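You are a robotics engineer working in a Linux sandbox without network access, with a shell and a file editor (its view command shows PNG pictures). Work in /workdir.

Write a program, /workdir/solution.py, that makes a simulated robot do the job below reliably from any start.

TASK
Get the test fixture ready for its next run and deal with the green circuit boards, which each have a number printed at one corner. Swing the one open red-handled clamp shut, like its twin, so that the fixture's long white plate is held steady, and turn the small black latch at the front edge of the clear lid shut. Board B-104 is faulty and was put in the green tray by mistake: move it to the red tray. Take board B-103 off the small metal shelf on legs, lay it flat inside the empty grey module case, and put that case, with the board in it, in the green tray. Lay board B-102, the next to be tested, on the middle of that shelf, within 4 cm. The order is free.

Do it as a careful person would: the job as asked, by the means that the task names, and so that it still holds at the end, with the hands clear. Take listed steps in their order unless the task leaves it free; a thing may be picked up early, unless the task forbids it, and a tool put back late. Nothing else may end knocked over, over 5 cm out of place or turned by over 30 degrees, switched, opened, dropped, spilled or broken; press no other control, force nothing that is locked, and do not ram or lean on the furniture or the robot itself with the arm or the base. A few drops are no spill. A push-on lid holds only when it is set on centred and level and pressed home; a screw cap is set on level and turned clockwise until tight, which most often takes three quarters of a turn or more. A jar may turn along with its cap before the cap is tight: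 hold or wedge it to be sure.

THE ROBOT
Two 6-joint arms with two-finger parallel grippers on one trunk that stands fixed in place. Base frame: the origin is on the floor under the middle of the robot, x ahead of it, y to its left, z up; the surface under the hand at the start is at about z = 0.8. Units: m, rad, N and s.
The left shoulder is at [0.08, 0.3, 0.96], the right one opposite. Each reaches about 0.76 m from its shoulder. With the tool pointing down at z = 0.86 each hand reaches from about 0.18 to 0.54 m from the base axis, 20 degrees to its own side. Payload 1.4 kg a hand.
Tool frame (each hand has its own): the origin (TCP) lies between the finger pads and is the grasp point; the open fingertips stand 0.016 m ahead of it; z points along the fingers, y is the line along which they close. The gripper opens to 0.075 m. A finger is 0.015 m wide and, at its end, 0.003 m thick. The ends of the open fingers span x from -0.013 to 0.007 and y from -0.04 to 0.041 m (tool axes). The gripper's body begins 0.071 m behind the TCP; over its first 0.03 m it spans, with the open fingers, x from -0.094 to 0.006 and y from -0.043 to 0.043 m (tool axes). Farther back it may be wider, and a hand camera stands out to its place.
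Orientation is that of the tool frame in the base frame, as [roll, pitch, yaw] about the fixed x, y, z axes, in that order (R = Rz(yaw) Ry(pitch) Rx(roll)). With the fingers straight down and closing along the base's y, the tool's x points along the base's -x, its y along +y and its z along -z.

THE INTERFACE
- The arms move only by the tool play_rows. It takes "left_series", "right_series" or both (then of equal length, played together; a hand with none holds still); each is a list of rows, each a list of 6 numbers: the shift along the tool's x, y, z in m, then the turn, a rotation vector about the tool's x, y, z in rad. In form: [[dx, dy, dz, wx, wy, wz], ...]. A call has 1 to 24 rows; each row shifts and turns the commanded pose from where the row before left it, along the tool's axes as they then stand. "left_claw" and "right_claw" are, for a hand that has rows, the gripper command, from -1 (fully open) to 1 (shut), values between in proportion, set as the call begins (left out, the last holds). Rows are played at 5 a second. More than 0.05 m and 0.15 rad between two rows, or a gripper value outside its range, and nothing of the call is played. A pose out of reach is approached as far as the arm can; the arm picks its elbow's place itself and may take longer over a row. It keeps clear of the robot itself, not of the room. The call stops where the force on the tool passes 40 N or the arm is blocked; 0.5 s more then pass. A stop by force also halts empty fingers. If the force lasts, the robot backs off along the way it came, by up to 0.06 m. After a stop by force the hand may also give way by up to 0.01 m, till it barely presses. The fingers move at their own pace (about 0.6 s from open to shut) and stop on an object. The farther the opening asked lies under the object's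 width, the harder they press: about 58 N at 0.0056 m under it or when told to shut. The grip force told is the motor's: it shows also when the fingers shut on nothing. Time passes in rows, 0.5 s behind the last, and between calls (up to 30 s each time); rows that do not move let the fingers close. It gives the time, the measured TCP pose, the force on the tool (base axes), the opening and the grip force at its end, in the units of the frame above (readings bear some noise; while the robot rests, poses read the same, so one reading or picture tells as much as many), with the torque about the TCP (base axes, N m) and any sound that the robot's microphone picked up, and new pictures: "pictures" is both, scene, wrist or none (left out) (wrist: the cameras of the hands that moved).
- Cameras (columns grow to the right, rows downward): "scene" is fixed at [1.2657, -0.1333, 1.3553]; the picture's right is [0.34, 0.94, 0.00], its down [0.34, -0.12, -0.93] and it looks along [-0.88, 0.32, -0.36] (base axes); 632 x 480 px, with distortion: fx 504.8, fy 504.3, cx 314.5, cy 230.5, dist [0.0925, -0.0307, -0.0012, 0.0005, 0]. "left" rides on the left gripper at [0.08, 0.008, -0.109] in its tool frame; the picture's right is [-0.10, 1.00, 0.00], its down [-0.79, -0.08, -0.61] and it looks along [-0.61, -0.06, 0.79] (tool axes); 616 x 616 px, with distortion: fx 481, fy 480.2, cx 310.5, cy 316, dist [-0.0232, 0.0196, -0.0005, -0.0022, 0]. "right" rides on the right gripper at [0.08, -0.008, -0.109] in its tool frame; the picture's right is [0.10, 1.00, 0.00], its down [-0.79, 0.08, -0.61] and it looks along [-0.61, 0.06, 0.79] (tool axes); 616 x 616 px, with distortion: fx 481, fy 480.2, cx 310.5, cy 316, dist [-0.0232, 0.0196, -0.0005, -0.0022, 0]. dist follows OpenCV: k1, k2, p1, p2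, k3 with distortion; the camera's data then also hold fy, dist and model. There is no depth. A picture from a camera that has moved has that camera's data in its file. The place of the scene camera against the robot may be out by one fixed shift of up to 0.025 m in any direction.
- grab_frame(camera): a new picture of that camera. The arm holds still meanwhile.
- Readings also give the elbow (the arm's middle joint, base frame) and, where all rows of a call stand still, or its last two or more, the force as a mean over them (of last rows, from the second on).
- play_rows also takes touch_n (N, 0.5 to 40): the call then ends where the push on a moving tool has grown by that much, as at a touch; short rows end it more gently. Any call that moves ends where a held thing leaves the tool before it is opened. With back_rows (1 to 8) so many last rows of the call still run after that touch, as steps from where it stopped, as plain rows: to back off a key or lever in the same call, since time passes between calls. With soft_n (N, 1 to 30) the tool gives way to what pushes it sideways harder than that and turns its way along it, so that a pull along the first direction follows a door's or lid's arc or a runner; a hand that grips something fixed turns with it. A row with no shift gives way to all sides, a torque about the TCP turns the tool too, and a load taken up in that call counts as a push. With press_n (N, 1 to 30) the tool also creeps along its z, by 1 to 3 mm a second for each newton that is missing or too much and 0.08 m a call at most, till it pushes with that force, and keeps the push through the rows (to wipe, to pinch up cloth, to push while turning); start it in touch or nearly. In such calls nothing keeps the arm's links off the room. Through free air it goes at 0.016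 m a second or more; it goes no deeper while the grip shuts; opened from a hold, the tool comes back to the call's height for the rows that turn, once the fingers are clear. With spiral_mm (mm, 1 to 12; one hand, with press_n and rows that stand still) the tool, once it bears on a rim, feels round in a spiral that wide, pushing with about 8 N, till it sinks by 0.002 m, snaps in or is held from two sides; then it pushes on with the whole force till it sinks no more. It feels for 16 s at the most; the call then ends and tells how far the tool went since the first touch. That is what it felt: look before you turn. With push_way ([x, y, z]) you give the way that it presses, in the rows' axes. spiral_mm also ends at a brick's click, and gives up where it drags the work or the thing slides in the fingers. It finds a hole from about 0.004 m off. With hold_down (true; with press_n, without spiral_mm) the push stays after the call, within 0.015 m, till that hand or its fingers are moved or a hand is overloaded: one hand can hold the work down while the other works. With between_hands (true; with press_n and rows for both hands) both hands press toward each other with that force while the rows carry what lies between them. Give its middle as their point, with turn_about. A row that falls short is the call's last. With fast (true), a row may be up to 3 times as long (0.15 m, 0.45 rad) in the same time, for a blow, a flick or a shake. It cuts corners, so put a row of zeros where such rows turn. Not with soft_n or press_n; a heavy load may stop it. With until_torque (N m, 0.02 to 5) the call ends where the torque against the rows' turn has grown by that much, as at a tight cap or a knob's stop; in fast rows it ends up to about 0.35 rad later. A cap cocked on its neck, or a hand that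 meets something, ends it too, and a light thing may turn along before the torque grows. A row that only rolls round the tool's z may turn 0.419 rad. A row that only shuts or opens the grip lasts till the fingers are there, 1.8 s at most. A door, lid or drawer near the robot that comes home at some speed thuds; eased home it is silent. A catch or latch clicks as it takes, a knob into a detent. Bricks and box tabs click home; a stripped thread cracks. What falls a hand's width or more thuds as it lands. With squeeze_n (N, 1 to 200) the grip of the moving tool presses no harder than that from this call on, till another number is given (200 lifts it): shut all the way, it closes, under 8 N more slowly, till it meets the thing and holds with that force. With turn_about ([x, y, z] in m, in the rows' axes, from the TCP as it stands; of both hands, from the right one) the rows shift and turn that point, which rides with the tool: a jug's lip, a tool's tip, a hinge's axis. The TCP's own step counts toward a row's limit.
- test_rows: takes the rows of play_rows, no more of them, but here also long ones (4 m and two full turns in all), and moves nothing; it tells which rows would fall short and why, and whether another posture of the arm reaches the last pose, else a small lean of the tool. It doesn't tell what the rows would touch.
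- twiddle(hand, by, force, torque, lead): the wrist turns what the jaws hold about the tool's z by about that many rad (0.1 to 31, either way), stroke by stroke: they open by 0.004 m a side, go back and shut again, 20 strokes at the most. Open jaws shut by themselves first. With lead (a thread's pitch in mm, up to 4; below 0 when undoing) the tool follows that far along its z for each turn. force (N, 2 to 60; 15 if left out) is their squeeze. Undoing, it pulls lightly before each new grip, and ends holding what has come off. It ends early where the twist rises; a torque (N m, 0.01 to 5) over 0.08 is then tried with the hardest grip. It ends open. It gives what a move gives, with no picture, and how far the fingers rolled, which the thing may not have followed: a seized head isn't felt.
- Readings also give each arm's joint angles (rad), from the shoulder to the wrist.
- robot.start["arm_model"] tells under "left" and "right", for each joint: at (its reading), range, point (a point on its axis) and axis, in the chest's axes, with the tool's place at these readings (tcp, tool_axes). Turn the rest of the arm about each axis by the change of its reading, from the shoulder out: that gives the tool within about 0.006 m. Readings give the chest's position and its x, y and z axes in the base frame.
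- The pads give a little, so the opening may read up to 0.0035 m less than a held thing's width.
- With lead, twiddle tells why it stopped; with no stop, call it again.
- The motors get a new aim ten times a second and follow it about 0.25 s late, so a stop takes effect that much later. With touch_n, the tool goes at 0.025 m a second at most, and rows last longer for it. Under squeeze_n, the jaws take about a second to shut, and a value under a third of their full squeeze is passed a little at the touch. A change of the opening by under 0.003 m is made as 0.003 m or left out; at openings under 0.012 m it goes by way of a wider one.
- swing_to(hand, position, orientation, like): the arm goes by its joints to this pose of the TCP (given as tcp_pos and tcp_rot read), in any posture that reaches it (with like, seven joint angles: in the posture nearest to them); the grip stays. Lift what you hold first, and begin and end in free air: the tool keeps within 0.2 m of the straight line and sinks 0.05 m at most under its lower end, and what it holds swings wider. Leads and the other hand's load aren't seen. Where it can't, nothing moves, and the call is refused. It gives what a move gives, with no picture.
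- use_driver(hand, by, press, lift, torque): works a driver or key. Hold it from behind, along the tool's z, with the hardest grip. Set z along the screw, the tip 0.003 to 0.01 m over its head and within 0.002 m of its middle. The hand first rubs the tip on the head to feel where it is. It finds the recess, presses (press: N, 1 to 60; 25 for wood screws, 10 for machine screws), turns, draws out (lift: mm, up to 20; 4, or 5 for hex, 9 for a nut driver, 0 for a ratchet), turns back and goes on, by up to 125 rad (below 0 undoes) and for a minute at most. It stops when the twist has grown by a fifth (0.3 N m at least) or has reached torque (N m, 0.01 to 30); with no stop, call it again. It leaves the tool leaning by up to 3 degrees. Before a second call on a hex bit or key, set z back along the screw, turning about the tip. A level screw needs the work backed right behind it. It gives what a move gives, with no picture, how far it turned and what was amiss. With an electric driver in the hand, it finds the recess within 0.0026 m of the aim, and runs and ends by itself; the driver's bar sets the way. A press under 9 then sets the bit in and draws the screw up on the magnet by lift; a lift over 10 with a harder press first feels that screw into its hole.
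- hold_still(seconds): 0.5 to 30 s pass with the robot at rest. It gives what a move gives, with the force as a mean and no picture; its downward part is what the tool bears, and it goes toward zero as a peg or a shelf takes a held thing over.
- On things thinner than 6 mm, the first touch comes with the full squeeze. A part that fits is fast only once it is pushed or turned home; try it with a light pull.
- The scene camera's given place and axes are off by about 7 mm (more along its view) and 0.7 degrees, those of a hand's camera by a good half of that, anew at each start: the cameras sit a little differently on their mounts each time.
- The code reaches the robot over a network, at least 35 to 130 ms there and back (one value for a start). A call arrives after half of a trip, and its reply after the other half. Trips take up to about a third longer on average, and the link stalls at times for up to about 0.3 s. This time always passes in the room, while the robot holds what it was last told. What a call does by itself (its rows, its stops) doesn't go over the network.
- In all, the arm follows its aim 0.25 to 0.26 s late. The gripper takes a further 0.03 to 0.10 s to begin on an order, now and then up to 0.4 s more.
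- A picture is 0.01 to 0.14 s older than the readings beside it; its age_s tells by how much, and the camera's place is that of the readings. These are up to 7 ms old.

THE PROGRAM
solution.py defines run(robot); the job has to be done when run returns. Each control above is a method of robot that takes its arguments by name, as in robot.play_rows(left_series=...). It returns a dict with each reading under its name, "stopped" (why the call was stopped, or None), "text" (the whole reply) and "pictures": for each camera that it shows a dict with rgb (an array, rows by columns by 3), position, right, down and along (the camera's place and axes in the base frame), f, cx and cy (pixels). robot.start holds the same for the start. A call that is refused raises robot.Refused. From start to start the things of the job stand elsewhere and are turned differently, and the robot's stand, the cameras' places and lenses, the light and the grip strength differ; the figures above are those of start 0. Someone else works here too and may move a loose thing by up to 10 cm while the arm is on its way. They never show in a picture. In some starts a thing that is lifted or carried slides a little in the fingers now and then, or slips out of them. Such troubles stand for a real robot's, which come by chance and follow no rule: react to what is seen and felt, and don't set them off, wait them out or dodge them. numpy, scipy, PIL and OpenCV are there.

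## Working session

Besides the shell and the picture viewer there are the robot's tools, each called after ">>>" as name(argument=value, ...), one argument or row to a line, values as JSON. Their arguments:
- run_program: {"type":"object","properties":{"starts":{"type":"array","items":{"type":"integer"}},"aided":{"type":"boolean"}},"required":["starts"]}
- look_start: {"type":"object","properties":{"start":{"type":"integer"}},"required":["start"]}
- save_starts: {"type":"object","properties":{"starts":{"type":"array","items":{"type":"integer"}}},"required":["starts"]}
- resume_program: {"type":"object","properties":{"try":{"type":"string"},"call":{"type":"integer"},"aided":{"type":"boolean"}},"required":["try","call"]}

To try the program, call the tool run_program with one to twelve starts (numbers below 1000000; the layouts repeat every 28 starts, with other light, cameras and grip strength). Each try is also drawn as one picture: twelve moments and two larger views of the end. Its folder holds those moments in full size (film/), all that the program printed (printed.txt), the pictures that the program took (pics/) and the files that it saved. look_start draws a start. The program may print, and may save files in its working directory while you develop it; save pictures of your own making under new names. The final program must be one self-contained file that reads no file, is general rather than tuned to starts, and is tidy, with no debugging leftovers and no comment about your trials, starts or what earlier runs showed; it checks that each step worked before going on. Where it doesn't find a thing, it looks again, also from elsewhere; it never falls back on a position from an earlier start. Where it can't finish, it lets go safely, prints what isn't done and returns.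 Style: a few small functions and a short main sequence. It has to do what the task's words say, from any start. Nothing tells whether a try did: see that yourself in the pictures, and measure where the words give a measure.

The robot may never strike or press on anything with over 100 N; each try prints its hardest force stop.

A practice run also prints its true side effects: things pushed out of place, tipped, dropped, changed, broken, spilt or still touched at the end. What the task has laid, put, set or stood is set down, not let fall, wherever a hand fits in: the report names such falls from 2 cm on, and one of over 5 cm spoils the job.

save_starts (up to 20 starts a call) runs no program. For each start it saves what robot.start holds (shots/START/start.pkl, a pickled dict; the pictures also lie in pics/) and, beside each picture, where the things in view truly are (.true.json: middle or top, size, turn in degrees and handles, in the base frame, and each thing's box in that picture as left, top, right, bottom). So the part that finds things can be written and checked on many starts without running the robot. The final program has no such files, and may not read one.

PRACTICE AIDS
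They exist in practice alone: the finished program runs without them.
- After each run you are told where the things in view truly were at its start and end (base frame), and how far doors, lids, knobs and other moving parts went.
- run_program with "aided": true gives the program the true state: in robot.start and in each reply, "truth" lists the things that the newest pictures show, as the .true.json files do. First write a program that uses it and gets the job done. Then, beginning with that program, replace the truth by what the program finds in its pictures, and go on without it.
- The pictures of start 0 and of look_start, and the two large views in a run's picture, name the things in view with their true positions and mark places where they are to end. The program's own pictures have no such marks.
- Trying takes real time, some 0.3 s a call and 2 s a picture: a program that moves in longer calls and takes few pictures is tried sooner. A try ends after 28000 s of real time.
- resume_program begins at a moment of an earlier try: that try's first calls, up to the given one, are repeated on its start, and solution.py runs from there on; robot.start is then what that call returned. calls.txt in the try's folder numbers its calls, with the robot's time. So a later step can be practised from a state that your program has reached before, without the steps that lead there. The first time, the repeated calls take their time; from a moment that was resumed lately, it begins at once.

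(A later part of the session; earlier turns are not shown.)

```bash
cd /workdir; ls; ls dev src; wc -l src/*.py; cat build.py; cat src/p0.py src/p1.py
```

```text
__pycache__
build.py
dev
pics
py
runs
shots
solution.py
src
src_v1
start0
tbl.py
v
dev:
R.pkl
bench.py
cal0.pkl
cal11.pkl
cal12.pkl
cam.py
dims.py
e1.py
e2.py
e3.py
e4.py
e5.py
e6.py
kin0.py
lev.py
levers.pkl
levers2.pkl
log.py
mont.py
p0.py
p1.py
show.py
sight.pkl
t1.py
t10.py
t11.py
t12.py
t13.py
t14.py
t15.py
t16.py
t17.py
t18.py
t19.py
t2.py
t20.py
t21.py
t22.py
t23.py
t24.py
t25.py
t26.py
t27.py
t28.py
t3.py
t30.py
t31.py
t32.py
t33.py
t34.py
t35.py
t36.py
t37.py
t38.py
t39.py
t4.py
t5.py
t6.py
t7.py
t8.py
t9.py
u.py

src:
p0.py
p1.py
p2.py
p3.py
p4.py
p5.py
p6.py
p7.py
p8.py
   61 src/p0.py
  222 src/p1.py
  151 src/p2.py
  112 src/p3.py
  105 src/p4.py
  118 src/p5.py
  187 src/p6.py
  137 src/p7.py
   16 src/p8.py
 1109 total
"""build.py [dev files...]: joins src/p*.py into solution.py; with dev files, keeps #DEV lines and appends them."""
import sys,glob,re
dev=sys.argv[1:]; out=[]
for f in sorted(glob.glob('/workdir/src/p?.py'))+[f'/workdir/dev/{d}.py' for d in dev]:
    L=[l for l in open(f).read().split('\n') if not re.match(r'from (p\d|u) import \*',l) and (dev or not l.rstrip().endswith('#DEV'))]
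    out.append('\n'.join(L).strip('\n'))
open('/workdir/solution.py','w').write('\n\n\n'.join(out)+'\n')
import py_compile; py_compile.compile('/workdir/solution.py',doraise=True); print(sum(o.count('\n')+3 for o in out),'lines')
from collections import Counter, namedtuple
from itertools import accumulate, product

import cv2
import numpy as np
from scipy.optimize import least_squares
from scipy.sparse.csgraph import dijkstra
from scipy.spatial.transform import Rotation

inv = np.linalg.inv
norm = np.linalg.norm
DEG = np.pi / 180


class Trouble(Exception):
    """A step didn't work out; it may be tried again."""


def pose(xyz=(0, 0, 0), rot=None):
    """Homogeneous transform(s) from position(s) and rotation vector(s)."""
    xyz, rot = np.broadcast_arrays(np.asarray(xyz, float), np.zeros(3) if rot is None else rot)
    T = np.zeros(xyz.shape[:-1] + (4, 4))
    T[..., :3, :3] = Rotation.from_rotvec(rot.reshape(-1, 3).copy()).as_matrix().reshape(xyz.shape + (3,))
    T[..., :3, 3], T[..., 3, 3] = xyz, 1
    return T


def turn(axis, angle):
    """Turn(s) about the x, y or z axis (0, 1, 2)."""
    i, j = (axis + 1) % 3, (axis + 2) % 3
    T = np.tile(np.eye(4), np.shape(angle) + (1, 1))
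    T[..., i, i] = T[..., j, j] = np.cos(angle)
    T[..., j, i], T[..., i, j] = np.sin(angle), -np.sin(angle)
    return T


def shift(x=0., y=0., z=0.):
    T = np.eye(4)
    T[:3, 3] = x, y, z
    return T


def six(T):
    """Position and rotation vector of a transform."""
    rot = Rotation.from_matrix(T[..., :3, :3].reshape(-1, 3, 3)).as_rotvec()
    return np.concatenate([T[..., :3, 3], rot.reshape(T.shape[:-2] + (3,))], -1)


def apply(T, points):
    return np.asarray(points, float) @ np.swapaxes(T[..., :3, :3], -1, -2) + (T[..., None, :3, 3] if T.ndim > 2 else T[:3, 3])


def aim(azimuth, tilt, roll=0.):
    """Tool orientation: leaning from straight down by tilt toward azimuth, rolled about the fingers."""
    return turn(2, azimuth) @ turn(1, np.pi - np.asarray(tilt)) @ turn(2, roll)


def at(xyz, T):
    T = np.array(T)
    T[..., :3, 3] = xyz
    return T
from p0 import *

TABLE, SHELF_TOP = 0.8, 0.961


def pieces(ring, length):
    """Both ends (m) of the pieces of a level rectangle (x0, x1, y0, y1, z in mm)."""
    x0, x1, y0, y1, z = ring[:5]
    corners = np.array([(x0, y0, z), (x1, y0, z), (x1, y1, z), (x0, y1, z), (x0, y0, z)], float)
    cuts = np.vstack([np.linspace(a, b, int(norm(b - a) / length) + 1, endpoint=False) for a, b in zip(corners, corners[1:])])
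    return np.stack([cuts, np.roll(cuts, -1, 0)], 1) / 1000


class Shape:
    """A thing's boxes (x0, x1, y0, y1, z0, z1) and level rectangles of edges (x0, x1, y0, y1, z), in mm.

    The first rectangle is its outline; a sixth number, 1 or -1, keeps only the near or the far edges.
    Further rectangles are named by the colour that lies along them.
    """

    def __init__(self, boxes, rings, piece=12.3, symmetry=1, rough=False, **colours):
        self.boxes, self.rough = np.array(boxes, float).reshape(-1, 3, 2) / 1000, rough
        self.half, self.height = np.array(rings[0][1:4:2]) / 1000, rings[0][4] / 1000
        self.ends = np.vstack([pieces(ring, piece) for ring in rings])
        self.facing = np.vstack([np.cross(np.diff(pieces(ring, piece), axis=1)[:, 0], (0, 0, sum(ring[5:]))) for ring in rings])
        self.flips, self.twins = turn(2, np.array([0, np.pi] if symmetry == 1 else [0])), turn(2, 2 * np.pi * np.arange(symmetry) / symmetry)
        self.colours = {name: pieces(ring, piece / 2)[:, 0] for name, ring in colours.items()}

    def nearest_twin(self, T, other):
        """Of the poses that look just like T, the one that is turned most like the other."""
        return max(T @ self.twins, key=lambda twin: twin[:3, 0] @ other[:3, 0])

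    def hides(self, T, points):
        """Whether the shape at T lies between the camera and each point (all in the camera's frame)."""
        eye = inv(T)[:3, 3]
        ray = (apply(inv(T), points) - eye)[:, None, :, None] + 1e-12
        t = np.sort((self.boxes + (2e-4, -2e-4) - eye[:, None]) / ray, -1)
        enter, leave = t[..., 0].max(-1), t[..., 1].min(-1)
        return ((enter < leave) & (enter < 1) & (leave > 0)).any(1)


def centred(x, y, *rest):
    return (-x, x, -y, y, *rest)


def walls(x, y, inner_x, inner_y, z):
    return [(-x, x, -y, -inner_y, 0, z), (-x, x, inner_y, y, 0, z), (-x, -inner_x, -y, y, 0, z), (inner_x, x, -y, y, 0, z)]


CAN, CONNECTOR, LABEL = (-12.9, 32.9, -25.9, 13.9), (-12.3, 22.2, 21.8, 32.3), (-44.8, -10, -34.2, -24.3)
BOARD = Shape([centred(47, 36, 0, 2), (*CAN, 2, 17.1), (*CONNECTOR, 2, 10.4), (-40, -21, 12, 20, 2, 11)],
              [centred(47, 36, 2, -1), centred(47, 36, 0, 1), (*CAN, 17.1), (*CAN, 2), (*CONNECTOR, 10.4), (*CONNECTOR, 2), (*LABEL, 2.2)],
              green=centred(43, 33, 2), pale=(-4, 24, -17, 5, 17))
SOCKET = (52.5, 69, -13, 13)
CASE_BOXES = walls(52.2, 41.1, 49, 38, 14.5) + [centred(52.2, 41.1, 0, 1.8), (*SOCKET, 0, 13.5)]
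CASE_RINGS = [centred(52.2, 41.1, 14.5), centred(52.2, 41.1, 0, 1), centred(49, 38, 14.5), (*SOCKET, 13.5), (*SOCKET, 0, 1)]
CASE = Shape(CASE_BOXES, CASE_RINGS + [centred(49, 38, 1.8)], pale=centred(30, 20, 2), dark=(56, 67, -11, 11, 13.5))
FULL_CASE = Shape(CASE_BOXES + [centred(33, 26, 0, 19)], CASE_RINGS, green=centred(43, 32, 4), dark=(56, 67, -11, 11, 13.5))
SHELF = Shape([centred(64, 63.6, -7.5, 0)], [centred(64, 63.6, 0), centred(64, 63.6, -7.5, 1)], 14, 4, pale=centred(57, 57, 0))
TRAY_BOXES = walls(84.7, 74.5, 80.8, 70.9, 21.5)
TRAY_RINGS = [centred(85, 75, 21.5, -1), centred(85, 75, 0, 1)]
GREEN_TRAY, RED_TRAY = (Shape(TRAY_BOXES, TRAY_RINGS, 12.3, 2, True, **{colour: centred(76, 66, 15)}) for colour in ("green", "red"))


def sample(image, uv):
    flat = uv.astype(np.float32).reshape(len(uv), -1, 2)
    values = cv2.remap(image, flat[..., 0], flat[..., 1], cv2.INTER_LINEAR, borderMode=cv2.BORDER_REPLICATE)
    return values.reshape(uv.shape[:-1] + image.shape[2:])


class Picture:
    """An undistorted picture of a hand's camera, with the state of the arm that took it."""

    def __init__(self, data, arm):
        self.K = np.array([[data["f"], 0, data["cx"]], [0, data["fy"], data["cy"]], [0, 0, 1]])
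        self.rgb = cv2.undistort(data["rgb"], self.K, np.array(data["dist"])).astype(np.float32)
        self.tone = np.sqrt(cv2.GaussianBlur(self.rgb, (0, 0), 0.7) / 255 + 0.02)
        self.arm, self.q, self.gap, self.boards = arm, arm.q, arm.gap, None
        self.mask_hand()

    def camera(self):
        return self.arm.camera(self.q)

    def project(self, points):
        return points[..., :2] / np.maximum(points[..., 2:], 0.01) * np.diag(self.K)[:2] + self.K[:2, 2]

    def mask_hand(self):
        """Mark what the hand leaves free, and balance the colours on the bright part of that."""
        self.free = np.pad(np.ones(np.subtract(self.rgb.shape[:2], 10), np.float32), 5)
        for side in (-1, 1):
            tip, knee, root = ([(x, side * (self.gap / 2 + y), z) for x in (back, .007) for y in (0, thick)]
                               for back, thick, z in [(-.008, .004, .017), (-.025, .009, -.012), (-.094, .027, -.06)])
            body = [(x, side * y, z) for x in (-.094, .007) for y in (-.01, .07) for z in (-.06, -.085)]
            for part in (tip + knee, knee + root, body):
                hull = cv2.convexHull(self.project(apply(inv(self.arm.lens()), part)).astype(np.int32))
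                cv2.fillConvexPoly(self.free, hull, 0)
                cv2.polylines(self.free, [hull], True, 0, 6)
        pixels = self.rgb[self.free > 0][::20]
        self.white = np.median(pixels[pixels.min(1) >= np.percentile(pixels.min(1), 70)], 0)

    def shows(self, shape, T):
        """Whether a fair share of the shape at T (camera frame) has the colours that it should have."""
        for colour, points in shape.colours.items():
            uv = self.project(apply(T, points))
            seen = (sample(self.free, uv) > 0.5) & ~shape.hides(T, apply(T, points))
            if coloured(sample(self.rgb, uv)[seen] / self.white, colour).sum() < 0.3 * seen.sum() - 0.5:
                return False
        return True


def coloured(rgb, colour):
    r, g, b = np.moveaxis(rgb + 0.02, -1, 0)
    red, green, dark = r > 1.5 * g, g > 1.13 * np.sqrt(r * b), r + g + b < 1.25
    return {"red": red, "green": green, "dark": dark, "pale": ~(red | green | dark)}[colour]


def edge_contrasts(pic, shape, T, others, reach):
    """For each edge piece in view: the contrast across it, and how it moves (px) with the shape's pose."""
    mid = shape.ends.mean(1)
    a, b = (apply(T, shape.ends[:, i]) for i in (0, 1))
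    seen = (((inv(T)[:3, 3] - mid) * shape.facing).sum(1) >= 0) & (norm(pic.project(b) - pic.project(a), axis=1) > 3)
    for points in (0.9 * a + 0.1 * b, 0.1 * a + 0.9 * b):
        seen &= (sample(pic.free, pic.project(points)) > 0.9) & ~shape.hides(T, points)
        for other, where in others:
            seen &= ~other.hides(where, points)
    if seen.mean() < (0.13 if shape.rough else 0.2):
        return None, None
    a, b, mid = pic.project(a[seen]), pic.project(b[seen]), mid[seen]
    normal = (b - a)[:, ::-1] * (1, -1) / norm(b - a, axis=1)[:, None]
    along = a[:, None] + (b - a)[:, None] * np.linspace(0.1, 0.9, 9)[:, None]
    scale = max(1, 0.2 / T[2, 3])
    tone = sample(pic.tone, along[:, :, None] + normal[:, None, None] * np.arange(-reach - 0.5, reach + 1, 0.5)[:, None] * scale)
    step = np.sort(tone[:, :, 2:] - tone[:, :, :-2], 1)[:, 2:-2].mean(1)
    moved = pic.project(apply(T @ pose(np.eye(6)[:, :3] * 1e-5, np.eye(6)[:, 3:] * 1e-5), mid))
    pic.dbg = (a, b)  #DEV
    return norm(step, axis=2), ((moved - pic.project(apply(T, mid))) * normal).sum(2).T / 1e-5 / scale


def edge_peaks(contrast, faint):
    """Strength (0 to 1) and offset (px) of each local maximum of the contrast."""
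    left, mid, right = contrast[:, :-2], contrast[:, 1:-1], contrast[:, 2:]
    strength = np.where((mid > left) & (mid >= right), mid ** 2 / (mid ** 2 + faint ** 2 + (0.25 * mid.max(1, keepdims=True)) ** 2), 0)
    offset = np.arange(mid.shape[1]) - (mid.shape[1] - 1) / 2 + 0.5 * (left - right) / np.minimum(left - 2 * mid + right, -1e-9)
    return strength, np.where(strength > 0, offset / 2, 99)


def likely_step(strength, J, off, spread, width):
    """The change of pose that lays the most edge pieces on peaks, by ever narrower random tries."""
    rng, mean, cov = np.random.default_rng(0), np.zeros(6), np.diag(spread * width) ** 2
    near = np.lib.stride_tricks.sliding_window_view(np.pad(strength, ((0, 0), (12, 12))), 25, 1)
    for blur in np.array((3, 2.5, 2, 1.5, 1.2, 1, 0.8)) * max(width, 0.6):
        table = (near * np.exp(-0.5 * (np.arange(-12, 13) / 2 / blur) ** 2)).max(-1)
        tries = rng.multivariate_normal(mean, cov, 1500)
        column = np.clip(np.rint(2 * tries @ J.T).astype(int) + table.shape[1] // 2, 0, table.shape[1] - 1)
        score = table[np.arange(len(J)), column].sum(1) - 0.3 * (((tries + off) / spread) ** 2).sum(1)
        best = tries[np.argsort(-score)[:40]]
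        mean, cov = best[:10].mean(0), np.cov(best.T) * 1.3
    return mean


Fit = namedtuple("Fit", "score pose information share")
NO_FIT = Fit(0, None, None, 0)


def fit_edges(pic, shape, guess, spread, others=(), colours=True):
    """The shape's pose in the camera's frame near the guess; the score is the share of its edges that were found."""
    T, spread = guess, np.array(spread)
    for width, blur in ((1, 0), (0.3, 0), (0, 1.5), (0, 1), (0, 0.7), (0, 0.7)):
        contrast, J = edge_contrasts(pic, shape, T, others, 30 if width else 12)
        if J is None:
            return NO_FIT
        (strength, offsets), off = edge_peaks(contrast, 0.06 if shape.rough else 0.012), six(inv(guess) @ T)
        if width:
            step = likely_step(strength, J, off, spread, width)
        else:
            weight = strength * np.exp(-0.5 * (offsets / blur) ** 2)
            offset, weight = offsets[np.arange(len(J)), weight.argmax(1)], weight.max(1)
            information = 4 * J.T @ (J * weight[:, None])
            step = np.linalg.solve(information + np.diag(spread ** -2), 4 * J.T @ (weight * offset) - off / spread ** 2)
        T = T @ pose(step[:3], step[3:])
    pic.dbgw = weight  #DEV
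    chance = np.mean([(strength * np.exp(-0.5 * ((offsets - aside) / blur) ** 2)).max(1) for aside in (-10, -8, -6, -4, 4, 6, 8, 10)])
    score = (weight.mean() - chance) / (1 - chance) * (not colours or pic.shows(shape, T))
    return Fit(score, T, information + np.diag([0.05 ** -2] * 3 + [0.5 ** -2] * 3), len(J) / len(shape.ends))


def outline_places(pic, shape, z):
    """Likely places for the shape on a surface at height z, from its outline in views from above."""
    camera, cell, found = pic.camera(), shape.half[0] / 19, []
    ray = camera[:3, :3] @ (0, -0.15, 1)
    centre = camera[:3, 3] + ray * np.clip((z - camera[2, 3]) / min(ray[2], -0.1), 0, 0.6)
    x, y = np.mgrid[-0.28:0.28:cell, -0.28:0.28:cell]
    grid = np.stack([x, y, 0 * x + shape.height], -1)
    nx, ny = np.rint(shape.half / cell).astype(int)
    for yaw in np.arange(0, 180, 6) * DEG:
        frame = shift(*centre[:2], z) @ turn(2, yaw)
        uv = pic.project(apply(inv(camera) @ frame, grid))
        view, free = sample(pic.tone, uv), cv2.erode(sample(pic.free, uv), None)
        gx, gy = (cv2.transform(cv2.Sobel(view, -1, *d) ** 2, np.ones((1, 3))) for d in ((0, 1), (1, 0)))
        sides = []
        for across, along, axis, n, size in ((gx, gy, 0, nx, (2 * ny, 1)), (gy, gx, 1, ny, (1, 2 * nx))):
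            line = cv2.blur(np.where(free > 0.9, across / (across + 6 * along + 0.01), 0.25), size)
            line = cv2.dilate(line, np.ones((3, 1) if axis == 0 else (1, 3)))
            sides += [np.roll(line, n, axis), np.roll(line, -n, axis)]
        score = np.prod(sides, 0) * free
        for i, j in np.argwhere((score == cv2.dilate(score, np.ones((21, 21)))) & (score > 0.02)):
            found.append((score[i, j], frame @ shift(*grid[i, j, :2])))
    places = []
    for _, T in sorted(found, key=lambda f: -f[0]):
        if len(places) < 4 and not any(alike(T, P, 0.015, 0.15) for P in places) and any(pic.shows(shape, inv(camera) @ T @ flip) for flip in shape.flips):
            places.append(T)
    return places


def alike(A, B, distance, angle):
    return norm(A[:3, 3] - B[:3, 3]) < distance and norm(six(inv(A) @ B)[3:]) < angle


def search(pic, shape, z, spread, others=()):
    """The fits of the shape on a surface at about height z, the best first."""
    fits = [fit_edges(pic, shape, inv(pic.camera()) @ place @ flip, spread, others) for place in outline_places(pic, shape, z) for flip in shape.flips]
    return sorted((fit for fit in fits if fit.score > 0.35), key=lambda f: -f.score)
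```

```bash
cd /workdir; cat src/p2.py src/p3.py
```

```text
from p1 import *

ERRORS = np.array([.01, .02, .02, .04, .04, .04, .01, .005, .005, .005, .02, .002, .002, .002, .003, .007, .007, .007])
BACKLASH = np.array([.002, 0, 0, 0, .0014, 0])
FRICTION, FRICTION_PER_M = np.array([.0035, .002, .006, .003, .005, .005]), np.array([0, .02, 0, 0, 0, 0])


class Arm:
    """One arm: its kinematics, corrected by the errors found so far, and its moves.

    Joints: azimuth, three pitches, wrist yaw, roll. Errors: joint offsets, base shift and turn, hand shift, camera turn.
    """

    def __init__(self, robot, side):
        self.robot, self.side, self.errors, self.lag, self.held = robot, side, np.zeros(len(ERRORS)), np.zeros(6), None
        model, chest, real = robot.start["arm_model"][side], robot.start["chest position"], [0, 1, 3, 4, 5, 6]
        p, axis = np.array(model["point"])[real] + chest, np.array(model["axis"])[real]
        s = np.sign(axis[0, 2])
        self.sign, self.zero = np.array([s, 1, 1, 1, s, s]), np.array([0, 0, 0, 0, np.pi / 2, 0])
        self.limits = np.sort((np.array(model["range"])[real] - self.zero[:, None]) * self.sign[:, None])
        wrist, q = p[5] + axis[5] * ((p[4] - p[5]) @ axis[5]), self.angles(model["at"])
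        self.base = np.r_[p[0, :2], p[1, 2]]
        self.length = [norm(b - a) for a, b in zip([self.base, *p[1:4]], [*p[1:4], wrist])]
        self.bend = q[1] + q[2] - np.arccos((p[3, 2] - p[2, 2]) / self.length[2])
        self.hand = shift(*np.array(model["tool_axes"]) @ (np.add(model["tcp"], chest) - wrist))
        self.q = self.angles(robot.start[side + "_joint angles"])
        self.read(robot.start)
        data = robot.start["pictures"][side]
        axes = Rotation.from_matrix(np.c_[data["right"], data["down"], data["along"]])
        self.mount = inv(self.tool()) @ pose(data["position"], axes.as_rotvec())

    def angles(self, reading):
        return (np.array(reading)[[0, 1, 3, 4, 5, 6]] - self.zero) * self.sign

    def read(self, reply):
        motors = self.angles(reply[self.side + "_joint angles"])
        self.q, self.gap = np.clip(self.q, motors - BACKLASH, motors + BACKLASH), reply[self.side + "_finger_gap"]

    def frames(self, q, errors=None):
        """Frames of elbow, wrist pitch, wrist centre and tool at these joint readings."""
        errors, (l0, l1, l2, l3) = self.errors if errors is None else errors, self.length
        q = np.moveaxis(q + errors[..., :6], -1, 0)
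        shoulder = pose(self.base + errors[..., 6:9], errors[..., 9:12]) @ turn(2, q[0]) @ shift(x=l0) @ turn(1, q[1])
        elbow = shoulder @ shift(z=l1) @ turn(1, q[2] - self.bend)
        pitch = elbow @ shift(z=l2) @ turn(1, q[3] + self.bend)
        wrist = pitch @ shift(z=l3) @ turn(0, q[4])
        return elbow, pitch, wrist, wrist @ turn(2, q[5]) @ self.hand @ pose(errors[..., 12:15])

    def tool(self):
        return self.frames(self.q)[-1]

    def lens(self, errors=None):
        """The camera in the tool's frame."""
        return pose(rot=(self.errors if errors is None else errors)[..., 15:]) @ self.mount

    def camera(self, q, errors=None):
        return self.frames(q, errors)[-1] @ self.lens(errors)

    def solve(self, T):
        """Joint readings for tool pose(s), and the reach in m that is left (below zero: can't be reached)."""
        l0, l1, l2, l3 = self.length
        T = inv(pose(self.base + self.errors[6:9], self.errors[9:12])) @ T @ inv(self.hand @ pose(self.errors[12:15]))
        w = T[..., :3, 3]
        azimuth = np.arctan2(w[..., 1], w[..., 0])
        R = turn(2, -azimuth) @ T
        pitch = np.arctan2(R[..., 0, 2], R[..., 2, 2]) % (2 * np.pi)
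        r, z = np.hypot(w[..., 0], w[..., 1]) - l0 - l3 * np.sin(pitch), w[..., 2] - l3 * np.cos(pitch)
        d = np.hypot(r, z)
        elbow = np.arccos(np.clip((d * d - l1 * l1 - l2 * l2) / (2 * l1 * l2), -1, 1))
        upper = np.arctan2(r, z) - np.arctan2(l2 * np.sin(elbow), l1 + l2 * np.cos(elbow))
        q = np.stack([azimuth, upper, elbow + self.bend, pitch - upper - elbow - self.bend,
                      -np.arcsin(np.clip(R[..., 1, 2], -1, 1)), np.arctan2(R[..., 1, 0], R[..., 1, 1])], -1) - self.errors[:6]
        play = np.minimum(q - self.limits[:, 0], self.limits[:, 1] - q).min(-1)
        return q, np.minimum(l1 + l2 - d, 0.1 * play)

    def between(self, A, B, step=0.03):
        """Poses from A to B, on an arc about the shoulder and turning evenly."""
        ends = np.array([A, B])[:, :3, 3] - self.base
        ends = np.c_[np.arctan2(ends[:, 1], ends[:, 0]), np.hypot(ends[:, 0], ends[:, 1]), ends[:, 2]]
        start = turn(2, -ends[0, 0]) @ A
        rot, way = six(inv(start) @ turn(2, -ends[1, 0]) @ B)[3:], ends[1] - ends[0]
        rows = int(max(norm(way * (ends[:, 1].max(), 1, 1)), 0.25 * (norm(rot) + abs(way[0]))) / step) + 1
        t = np.arange(1, rows + 1)[:, None] / rows
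        azimuth, r, z = (ends[0] + t * way).T
        return at(self.base + np.c_[r * np.cos(azimuth), r * np.sin(azimuth), z], turn(2, azimuth) @ start @ pose(rot=t * rot))

    def play(self, rows, **options):
        reply = self.robot.play_rows(**{self.side + "_series": np.asarray(rows).tolist()}, **options)
        self.read(reply)
        return reply

    def follow(self, poses, **options):
        """Move through the poses, each joint aimed ahead by as much as its friction holds it back."""
        def ahead(lag, dq):
            return np.where(abs(dq) > 0.004 / len(path), np.sign(dq) * np.maximum(band, lag * np.sign(dq)), lag)

        for first in range(0, len(poses), 22):
            path = np.vstack([self.q, self.solve(poses[first:first + 22])[0]])
            friction = FRICTION + FRICTION_PER_M * norm(poses[first:first + 22][-1, :2, 3] - self.base[:2])
            band = BACKLASH + friction * (1 if len(path) > 2 else 0.65)
            aims = path + list(accumulate(np.diff(path, axis=0), ahead, initial=self.lag))
            rows = six(inv(self.frames(aims[:-1], 0 * ERRORS)[-1]) @ self.frames(aims[1:], 0 * ERRORS)[-1])
            parts = np.maximum(norm(rows[:, :3], axis=1) / 0.049, norm(rows[:, 3:], axis=1) / 0.149)
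            stopped = self.play(np.vstack([rows / np.maximum(parts, 1)[:, None], np.zeros((2, 6))]), **options)["stopped"]
            self.lag = np.clip(aims[-1] - self.q, -friction - 0.007, friction + 0.007) * (not stopped)
            if stopped:
                raise Trouble(stopped)

    def shove(self, way):
        """Shift the commanded pose by a way in the base frame, whatever holds the tool back."""
        count = int(norm(way) / 0.006) + 1
        stopped = self.play([np.r_[way @ self.tool()[:3, :3] / count, 0, 0, 0]] * count + [np.zeros(6)])["stopped"]
        if stopped:
            self.lag = np.zeros(6)
            raise Trouble(stopped)

    def go(self, T, step=0.03, **options):
        self.follow(self.between(self.tool(), T, step), **options)

    def settle(self, T, tolerance=0.001):
        """Go slowly to T, and correct for what friction leaves."""
        for _ in range(4):
            self.go(T, 0.006)
            note("settle", (self.tool() - T)[:3, 3] * 1000, six(inv(T) @ self.tool())[3:] / DEG)  #DEV
            if alike(self.tool(), T, tolerance, 0.015):
                break

    def open_to(self, gap):
        """Open or shut the fingers; a gap of zero grips."""
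        if abs(gap - self.gap) > 0.002:
            self.play(np.zeros((5, 6)), **{self.side + "_claw": float(np.clip(1 - gap / 0.0375, -1, 1))})

    def picture(self):
        return Picture(self.robot.grab_frame(camera=self.side)["pictures"][self.side], self)

    def find_fingertips(self, pics):
        """Shift the camera's mount so that the open fingertips lie where the pictures show them."""
        brightest, seen = np.max([pic.rgb.mean(2) for pic in pics], 0), []
        tips = apply(inv(self.mount), [(0.006, side * (self.gap / 2 + 0.0015), 0.016) for side in (-1, 1)])
        for u, v in pics[0].project(tips).astype(int):
            window = brightest[v - 45:v + 70, u - 45:u + 45]
            dark = window < (np.percentile(window[-20:], 10) + np.median(window[:20])) / 2
            labels = cv2.connectedComponents(dark.astype(np.uint8))[1]
            rows, columns = np.nonzero(labels == np.bincount(labels[-1], dark[-1]).argmax())
            top = rows < rows.min() + 6
            seen.append((u - 45 + columns[top].mean(), v - 48.2 + rows[top].mean()))
        fit = least_squares(lambda t: (pics[0].project(tips - t) - seen).ravel(), np.zeros(3))
        if np.abs(fit.fun).max() < 3 and norm(fit.x) < 0.025:
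            self.mount = self.mount @ shift(*fit.x)
        for pic in pics:
            pic.mask_hand()
from p2 import *

WIDE, NEAR = [.005, .005, .008, .04, .04, .04], [.004, .004, .002, .008, .008, .04]
Sighting = namedtuple("Sighting", "arm q thing pose whitening")


class Thing:
    """A thing where it lies now, with how surely (m) its height is known."""

    def __init__(self, shape, where, slack=0.0005):
        self.shape, self.pose, self.height, self.slack = shape, where, where[2, 3], slack


def levelled(T, z=None):
    return shift(*T[:2, 3], T[2, 3] if z is None else z) @ turn(2, np.arctan2(T[1, 0] - T[0, 1], T[0, 0] + T[1, 1]))


def sighting(pic, thing, fit):
    noise = inv(fit.information) + np.diag([0.0005 + 0.002 * fit.pose[2, 3]] * 3 + [0.004] * 3) ** 2 * (25 if thing.shape.rough else 1)
    return Sighting(pic.arm, pic.q, thing, fit.pose, np.linalg.cholesky(inv(noise)).T)


def calibrate(sightings, doubts=(4, 3)):
    """Fit the arms' errors and the things' poses to all sightings; the odd ones out count for less."""
    n, arms, things = len(ERRORS), *(list(dict.fromkeys(getattr(s, key) for s in sightings)) for key in ("arm", "thing"))
    cuts = np.cumsum([0] + [n] * len(arms) + [6] * len(things))
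    slot = {item: np.arange(a, b) for item, a, b in zip(arms + things, cuts, cuts[1:])}
    nudge = np.eye(n + 7)[:, 1:] * 1e-6
    nudged = pose(nudge[:, n:n + 3], nudge[:, n + 3:])
    for doubt in doubts if sightings else ():
        weights = np.concatenate([ERRORS ** -2] * len(arms) + [np.array([1, 1, t.slack, 10 * t.slack, 10 * t.slack, 10]) ** -2 for t in things])
        H = np.diag(weights)
        g = weights * np.concatenate([arm.errors for arm in arms] + [six(inv(levelled(t.pose, t.height)) @ t.pose) for t in things])
        for s in sightings:
            r = six(inv(s.arm.camera(s.q, s.arm.errors + nudge[:, :n]) @ s.pose) @ s.thing.pose @ nudged) @ s.whitening.T
            J, weight, index = (r[1:] - r[0]) / 1e-6, 1 / (1 + r[0] @ r[0] / doubt ** 2), np.r_[slot[s.arm], slot[s.thing]]
            H[np.ix_(index, index)] += weight * J @ J.T
            g[index] += weight * J @ r[0]
        step = -np.linalg.solve(H, g)
        for arm in arms:
            arm.errors = arm.errors + step[slot[arm]]
        for thing in things:
            thing.pose = thing.pose @ pose(*step[slot[thing]].reshape(2, 3))


def blockers(pic, things, but=None):
    """What may hide an edge, in the camera's frame."""
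    held = [(pic.arm.held.shape, inv(pic.arm.lens()) @ pic.arm.held.pose)] if pic.arm.held else []
    return held + [(thing.shape, inv(pic.camera()) @ thing.pose) for thing in things if thing is not but]


def fit_near(pic, thing, things):
    """The thing's fit where it is thought to be; a fit that strays from there counts as a miss."""
    guess = inv(pic.camera()) @ thing.pose
    if not 0.05 < guess[2, 3] < 0.62:
        return NO_FIT
    fit = fit_edges(pic, thing.shape, guess, NEAR, blockers(pic, things, thing), colours=False)
    return fit if fit.pose is None or alike(guess, fit.pose, 0.008 + 0.015 * guess[2, 3], 0.1) else fit._replace(score=0)


def fit_held(pic):
    """The held thing's fit; between the finger pads it can only slide and swivel."""
    held, lens = pic.arm.held, pic.arm.lens()
    across = np.abs(held.pose[1, :3])
    spread = np.r_[0.004 - 0.0035 * across, 0.006 + 0.06 * across]
    guesses = pose([(0, 0, 0), (0, 0, 0.008), (0, 0, 0.003), (0, 0, 0.003)], [(0, 0, 0), (0, 0, 0), (0, 0.15, 0), (0, -0.15, 0)]) @ held.pose
    return max((fit_edges(pic, held.shape, inv(lens) @ guess, spread, colours=False) for guess in guesses), key=lambda fit: fit.score)


def fits_around(pic, thing, things):
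    """Fits of the thing's shape within a hand's length of its last place, where none of its kind is known to lie."""
    def own(where):
        distance = {other: norm(other.pose[:3, 3] - where[:3, 3]) for other in things if other.shape is thing.shape}
        return min(distance, key=distance.get) is thing and distance[thing] < 0.16 and abs(where[2, 3] - thing.height) < 0.012

    fits = search(pic, thing.shape, thing.height, WIDE, blockers(pic, things, thing))
    fits = [fit._replace(pose=thing.shape.nearest_twin(fit.pose, inv(pic.camera()) @ thing.pose)) for fit in fits]
    return [fit for fit in fits if fit.share > 0.3 and own(pic.camera() @ fit.pose)]


def locate(pics, shape, z, things=()):
    """Where the shape lies flat at height z: the places that the pictures vote for, the surest first."""
    votes = []
    for pic in pics:
        for fit in search(pic, shape, z, NEAR, blockers(pic, things)):
            T = pic.camera() @ fit.pose
            if abs(T[2, 3] - z) < 0.012 and T[2, 2] > 0.997:
                votes.append(((fit.score - 0.3) * fit.share, pic, levelled(T, z)))

    def support(T):
        agree = [(vote, pic) for vote, pic, other in votes if alike(shape.nearest_twin(other, T), T, 0.025, 0.15)]
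        return sum({pic: vote for vote, pic in sorted(agree, key=lambda a: a[0])}.values())

    places = []
    for vote, _, T in sorted(votes, key=lambda v: -support(v[2]) - v[0]):
        places += [] if any(alike(T, other, 0.05, 4) for other in places) else [T]
    locate.dbg = [support(T) for T in places]  #DEV
    return places


def calibrate_on_boards(pics):
    """A first calibration, from the boards that the pictures show at about the table's height."""
    boards, sightings = [], []
    for pic in pics:
        pic.boards = search(pic, BOARD, TABLE, WIDE) if pic.boards is None else pic.boards
        for fit in pic.boards:
            place = levelled(pic.camera() @ fit.pose, TABLE + 0.002)
            if fit.score > 0.55 and fit.share > 0.42:
                boards += [] if any(alike(b.pose, place, 0.07, 0.3) for b in boards) else [Thing(BOARD, place, 0.002)]
                sightings.append(sighting(pic, min(boards, key=lambda b: norm(b.pose - place)), fit))
    calibrate(sightings, (100, 30, 10, 5, 3, 3))
    return sightings
```

```bash
cd /workdir; cat src/p4.py src/p5.py
```

```text
from p3 import *

ROOM = [(-500, 2000, -2000, 2000, 0, 800), (-200, 145, -700, 700, 800, 858), (-30, 90, -50, 50, 800, 1700),
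        (0, 125, 240, 360, 800, 1010), (0, 125, -360, -240, 800, 1010)]
UNEXPLORED = [(480, 2000, -2000, 2000, 800, 1000), (0, 2000, -2000, 2000, 800, 900)]
STATION = [(-64, 64, -64, 64, -30, 0), *[(x - 8, x + 8, y - 8, y + 8, -161, 0) for x in (-48, 48) for y in (-48, 48)],
           (85, 400, -640, 218, -161, -81), (100, 300, -414, 108, -161, -31), (82, 120, -259, -149, -81, -11),
           (170, 400, -344, 41, -81, 39), (-88, 33, 129, 211, -161, -137), (-100, 30, 241, 341, -161, -126),
           (-105, -75, 265, 295, -161, -76), (-120, 75, 361, 680, -161, -96), (-105, -55, 395, 445, -161, -71),
           (35, 70, 361, 680, -161, 0), (200, 290, 311, 420, -161, 9), (-50, 150, 680, 850, -161, 200),
           (-95, 15, -555, -445, -161, -147), (-70, 110, -800, -620, -161, -135)]
LEVER_BOXES = {"clamp": (178, 202, 105, 215, -81, 35), "latch": (62, 94, -304, -256, -81, -15)}
MARGIN = 0.012


def finger_points(gap):
    """Points (x, y, z in mm, and a radius of zero) on the fingers."""
    return [(x, side * (500 * gap + y), z, 0) for side in (-1, 1) for z in (16, 12, 8, 4, 0, -5, -12, -20, -30, -45)
            for x in np.linspace(6, np.interp(z, (-60, -30, 16), (-94, -40, -6)), 3) for y in (0, np.interp(z, (-60, 16), (25, 3)))]


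def hand_spheres(arm, gap):
    """Spheres (x, y, z, radius in mm) that cover the fingers, the gripper and its camera."""
    plate = [(x, y * max(500 * gap + 14, 27), -72, 19) for x in np.linspace(-84, -4, 4) for y in np.linspace(-1, 1, 5)]
    return finger_points(gap) + plate + [(-44, 0, z, 37) for z in (-105, -135, -165)] + [(*1000 * arm.mount[:3, 3], 24), (50, 0, -109, 18), (15, 0, -109, 25)]


def arm_spheres(arm, q, gap):
    """Centres and radii of spheres that cover the arm from the elbow on, at joint readings q."""
    elbow, pitch, wrist, tool = arm.frames(q)
    parts = [(elbow, [(0, 0, z, 48) for z in np.linspace(0, 1000 * arm.length[2], 7)]), (pitch, [(0, 0, 0, 55)]),
             (wrist, [(x, 0, 0, 42) for x in (0, -40, -72)]), (tool, hand_spheres(arm, gap))]
    centres = np.concatenate([apply(frame, np.array(spheres)[:, :3] / 1000) for frame, spheres in parts], -2)
    return centres, np.concatenate([np.array(spheres)[:, 3] / 1000 for _, spheres in parts])


class Obstacles:
    """Groups of boxes, each group in a frame of its own."""

    def __init__(self, groups):
        self.groups = [(inv(frame), np.array(boxes, np.float32).reshape(-1, 3, 2)) for frame, boxes in groups]

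    def distance(self, points):
        """From each point to the nearest box; below zero inside one."""
        nearest = np.full(points.shape[:-1], 1, np.float32)
        for frame, boxes in self.groups:
            local = (frame[:3, :3] @ points.reshape(-1, 3).T + frame[:3, 3:]).astype(np.float32)
            for box in boxes:
                out = np.maximum(box[:, :1] - local, local - box[:, 1:])
                distance = np.sqrt((np.maximum(out, 0) ** 2).sum(0)) + np.minimum(out.max(0), 0)
                nearest = np.minimum(nearest, distance.reshape(nearest.shape))
        return nearest

    def room(self, arm, poses, gap, load=None, spare=0.):
        """How far the arm and its load stay from everything at each tool pose, less a spare for all but the fingers; -1 out of reach."""
        q, reach = arm.solve(poses)
        room, reached = np.full(reach.shape, -1.), reach > -0.003
        if reached.any():
            centres, radii = arm_spheres(arm, q[reached], gap)
            room[reached] = (self.distance(centres) - radii - spare * (radii > 0)).min(-1)
            if load:
                room[reached] = np.minimum(room[reached], self.distance(apply(poses[reached] @ load.pose, load.shape.ends[:, 0])).min(-1))
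        return room


def bearing(arm, point):
    return np.arctan2(point[..., 1] - arm.base[1], point[..., 0] - arm.base[0])


def waypoints(arm, T):
    """Poses drawn back and raised from T; a load stays as level as it is."""
    radial = bearing(arm, T[:3, 3])
    turns = [T, turn(2, radial - np.arctan2(-T[0, 1], T[1, 1])) @ T] + ([] if arm.held else [aim(radial, 0.3), aim(radial, 0.8)])
    return [at(T[:3, 3] + (-back * np.cos(radial), -back * np.sin(radial), up), R)
            for R in turns for back in (-0.06, 0, 0.05, 0.11, 0.2) for up in (0, 0.03, 0.07, 0.13, 0.2)]


def route(arm, goal, obstacles):
    """The legs of a free way to the goal, or None; a load is carried low."""
    def room(poses):
        return obstacles.room(arm, poses, arm.gap, arm.held)

    def free(poses):
        allowed = room(ends) - 0.002 + 0.2 * norm(poses[:, None, :3, 3] - ends[:, :3, 3], axis=2)
        return (room(poses) > np.clip(allowed.min(1), -0.5, MARGIN)).all()

    ends = np.array([arm.tool(), goal])
    nodes = np.array(waypoints(arm, ends[0]) + waypoints(arm, goal))
    nodes = np.concatenate([ends, nodes[room(nodes) > MARGIN]])
    features = np.c_[nodes[:, :3, 3], 0.05 * arm.solve(nodes)[0]]
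    height = (nodes[:, 2, 3] - TABLE) * (10 if arm.held else 0)
    cost, checked = norm(features[:, None] - features, axis=2) * (1 + height[:, None] + height) + 0.05, set()
    for _ in range(600):
        length, after = dijkstra(cost, indices=1, return_predecessors=True)
        if np.isinf(length[0]):
            break
        stops = [0]
        while stops[-1] != 1:
            stops.append(after[stops[-1]])
        for leg in set(zip(stops, stops[1:])) - checked:
            checked.add(leg)
            if not free(arm.between(*nodes[list(leg)], 0.015)):
                cost[leg] = cost[leg[::-1]] = np.inf
        if np.isfinite(cost[stops[:-1], stops[1:]]).all():
            return nodes[stops[1:]]
from p4 import *

SURVEY = [(-15, .16, 1.02, 12), (20, .16, 1.02, 12), (55, .16, 1.02, 12), (55, .2, 1.07, 21), (25, .2, 1.07, 21),
          (-5, .2, 1.07, 21), (0, .22, 1.12, 31), (35, .22, 1.12, 31), (30, .35, 1.18, 40), (0, .35, 1.18, 40)]
TRAY_FLOOR, CASE_FLOOR = shift(z=0.0034), shift(z=0.0018)


def polar(arm, inward, r, z, tilt):
    azimuth = -np.sign(arm.base[1]) * inward * DEG
    return at((arm.base[0] + r * np.cos(azimuth), arm.base[1] + r * np.sin(azimuth), z), aim(azimuth, tilt * DEG))


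def home(arm):
    return polar(arm, -35, 0.2, 1.03, 15)


def best_view(arm, point, distance, obstacles, aside=0.):
    """The cost of the best tool pose that has the point in clear sight, and that pose."""
    swing, tilt, far = (grid.ravel() for grid in np.meshgrid(np.arange(-90, 91, 15) * DEG, np.arange(0, 61, 10) * DEG, (0.85, 1, 1.2, 1.45)))
    poses = at(point, aim(bearing(arm, point) + swing, tilt)) @ pose(-apply(arm.lens(), np.outer(far * distance, (0, -0.28, 1))))
    sight = (poses @ arm.lens())[:, :3, 3] - point
    cost = 3 * abs(far - 1) + 0.5 * (swing - aside) ** 2 + 2 * tilt ** 2
    clear = obstacles.distance(point + sight[:, None] * np.linspace(0.3, 1, 8)[:, None]).min(1) > 0.025
    cost[~clear | (obstacles.room(arm, poses, arm.gap) < 2 * MARGIN) | (arm.solve(poses)[1] < 0.005)] = np.inf
    return cost.min(), poses[cost.argmin()]


class World:
    """What is known of the things around the robot, and the arms that move among them."""

    def __init__(self, robot):
        self.arms, self.things = [Arm(robot, side) for side in ("left", "right")], {}
        self.sightings, self.seen, self.busy = [], {}, self.arms

    def obstacles(self, arm, without=None):
        """All that the arm must keep clear of, while the other arm is at home."""
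        other, = (other for other in self.arms if other is not arm)
        fixed = STATION + [box for name, box in LEVER_BOXES.items() if name != without]
        station = (self.things["shelf"].pose, fixed) if "shelf" in self.things else (np.eye(4), UNEXPLORED)
        parked = pose(other.base, (0, 0, bearing(other, home(other)[:3, 3]))), [(-130, 290, -70, 70, 40, 400)]
        return Obstacles([(frame, np.divide(boxes, 1000)) for frame, boxes in ((np.eye(4), ROOM), station, parked)]
                         + [(thing.pose, thing.shape.boxes) for name, thing in self.things.items() if name != without])

    def travel(self, arm, goal):
        """Send the other arm home, then take this one to the goal."""
        for mover, target in [(other, home(other)) for other in self.busy if other is not arm] + [(arm, goal)]:
            legs = route(mover, target, self.obstacles(mover))
            if legs is None:
                raise Trouble("no free way")
            for leg in legs:
                mover.go(leg)
        self.busy = [arm]

    def survey(self):
        """Find the things of the job, in a round of pictures by both hands."""
        pics = []
        for arm in self.arms:
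            arm.open_to(0.075)
            for view in SURVEY:
                self.travel(arm, polar(arm, *view))
                pics.append(arm.picture())
            arm.find_fingertips(pics[-len(SURVEY):])
        sightings = calibrate_on_boards(pics)
        for arm in self.arms[::-1] if sightings else ():
            board = Counter(s.thing for s in sightings).most_common(1)[0][0]
            for aside in (0, -0.7, 0.7)[:max(0, 6 - sum(s.arm is arm for s in sightings))]:
                cost, view = best_view(arm, board.pose[:3, 3], 0.3, self.obstacles(arm), aside)
                if np.isfinite(cost):
                    self.travel(arm, view)
                    pics.append(arm.picture())
        self.sightings = calibrate_on_boards(pics)
        for name, shape, z in (("shelf", SHELF, SHELF_TOP), ("green tray", GREEN_TRAY, TABLE), ("red tray", RED_TRAY, TABLE), ("case", CASE, TABLE)):
            places = locate([pic for pic in pics if z == TABLE or pic.camera()[2, 3] > z + 0.1], shape, z)
            if not places:
                raise Trouble(f"the {name} was not found")
            self.things[name] = Thing(shape, places[0])
        self.things["shelf"].pose = SHELF.nearest_twin(self.things["shelf"].pose, np.eye(4))
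        self.things["B-104"] = Thing(BOARD, self.things["green tray"].pose @ TRAY_FLOOR)
        self.things["B-103"] = Thing(BOARD, self.things["shelf"].pose)
        loose = [s.thing for s in self.sightings if norm(s.thing.pose[:3, 3] - self.things["B-104"].pose[:3, 3]) > 0.1]
        if not loose:
            raise Trouble("B-102 was not found")
        self.things["B-102"] = Thing(BOARD, levelled(min(loose, key=lambda board: norm(board.pose[:2, 3])).pose, TABLE))

    def look(self, arm, wanted=None):
        """Take a picture and learn from it; returns the pose of the wanted thing, which is also sought around its last place."""
        pic, things = arm.picture(), list(self.things.values())
        if arm.held:
            fit = fit_held(pic)
            note("held", fit, *([] if fit.pose is None else [(arm.lens() @ fit.pose - arm.held.pose)[:3, 3] * 1000]))  #DEV
            arm.held.seen = fit.score > 0.35
            arm.held.pose = arm.lens() @ fit.pose if arm.held.seen else arm.held.pose
        fits = {name: fit_near(pic, thing, things) for name, thing in self.things.items()}
        if wanted:
            fits[wanted] = max([fits[wanted], *fits_around(pic, self.things[wanted], things)], key=lambda fit: fit.score * fit.share ** 0.3)
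        fits = {name: fit for name, fit in fits.items() if fit.score > 0.4 and (fit.share > 0.3 or name == wanted)}
        self.sightings += [sighting(pic, self.things[name], fit) for name, fit in fits.items()
                           if alike(pic.camera() @ fit.pose, self.things[name].pose, 0.02, 0.1)]
        calibrate(self.sightings, (10, 4, 3))
        self.seen = {name: levelled(pic.camera() @ fit.pose, TABLE if self.things[name].shape.rough else None) for name, fit in fits.items()}
        if wanted in fits and not alike(self.seen[wanted], self.things[wanted].pose, 0.004, 0.04):
            self.things[wanted] = Thing(self.things[wanted].shape, self.seen[wanted], 0.003)
            self.sightings.append(sighting(pic, self.things[wanted], fits[wanted]))
        report(self, pic, fits, wanted)  #DEV
        return self.seen.get(wanted)

    def find(self, name):
        """Get a good look at a thing, at its last place and then round about it."""
        thing = self.things[name]
        for x, y, aside in (0, 0, 0), (0, 0, 0.7), (-.08, 0, 0), (.08, 0, 0), (0, -.1, -0.4), (0, .1, 0.4):
            point, distance = thing.pose[:3, 3] + (x, y, 0), 0.19 + 1.7 * thing.shape.half[0]
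            views = {arm: best_view(arm, point, distance, self.obstacles(arm), aside) for arm in self.arms}
            arm = min(views, key=lambda arm: views[arm][0] - 0.3 * (arm in self.busy))
            if np.isfinite(views[arm][0]):
                self.travel(arm, views[arm][1])
                if self.look(arm, name) is not None:
                    return
        raise Trouble(f"{name} was not found")
```

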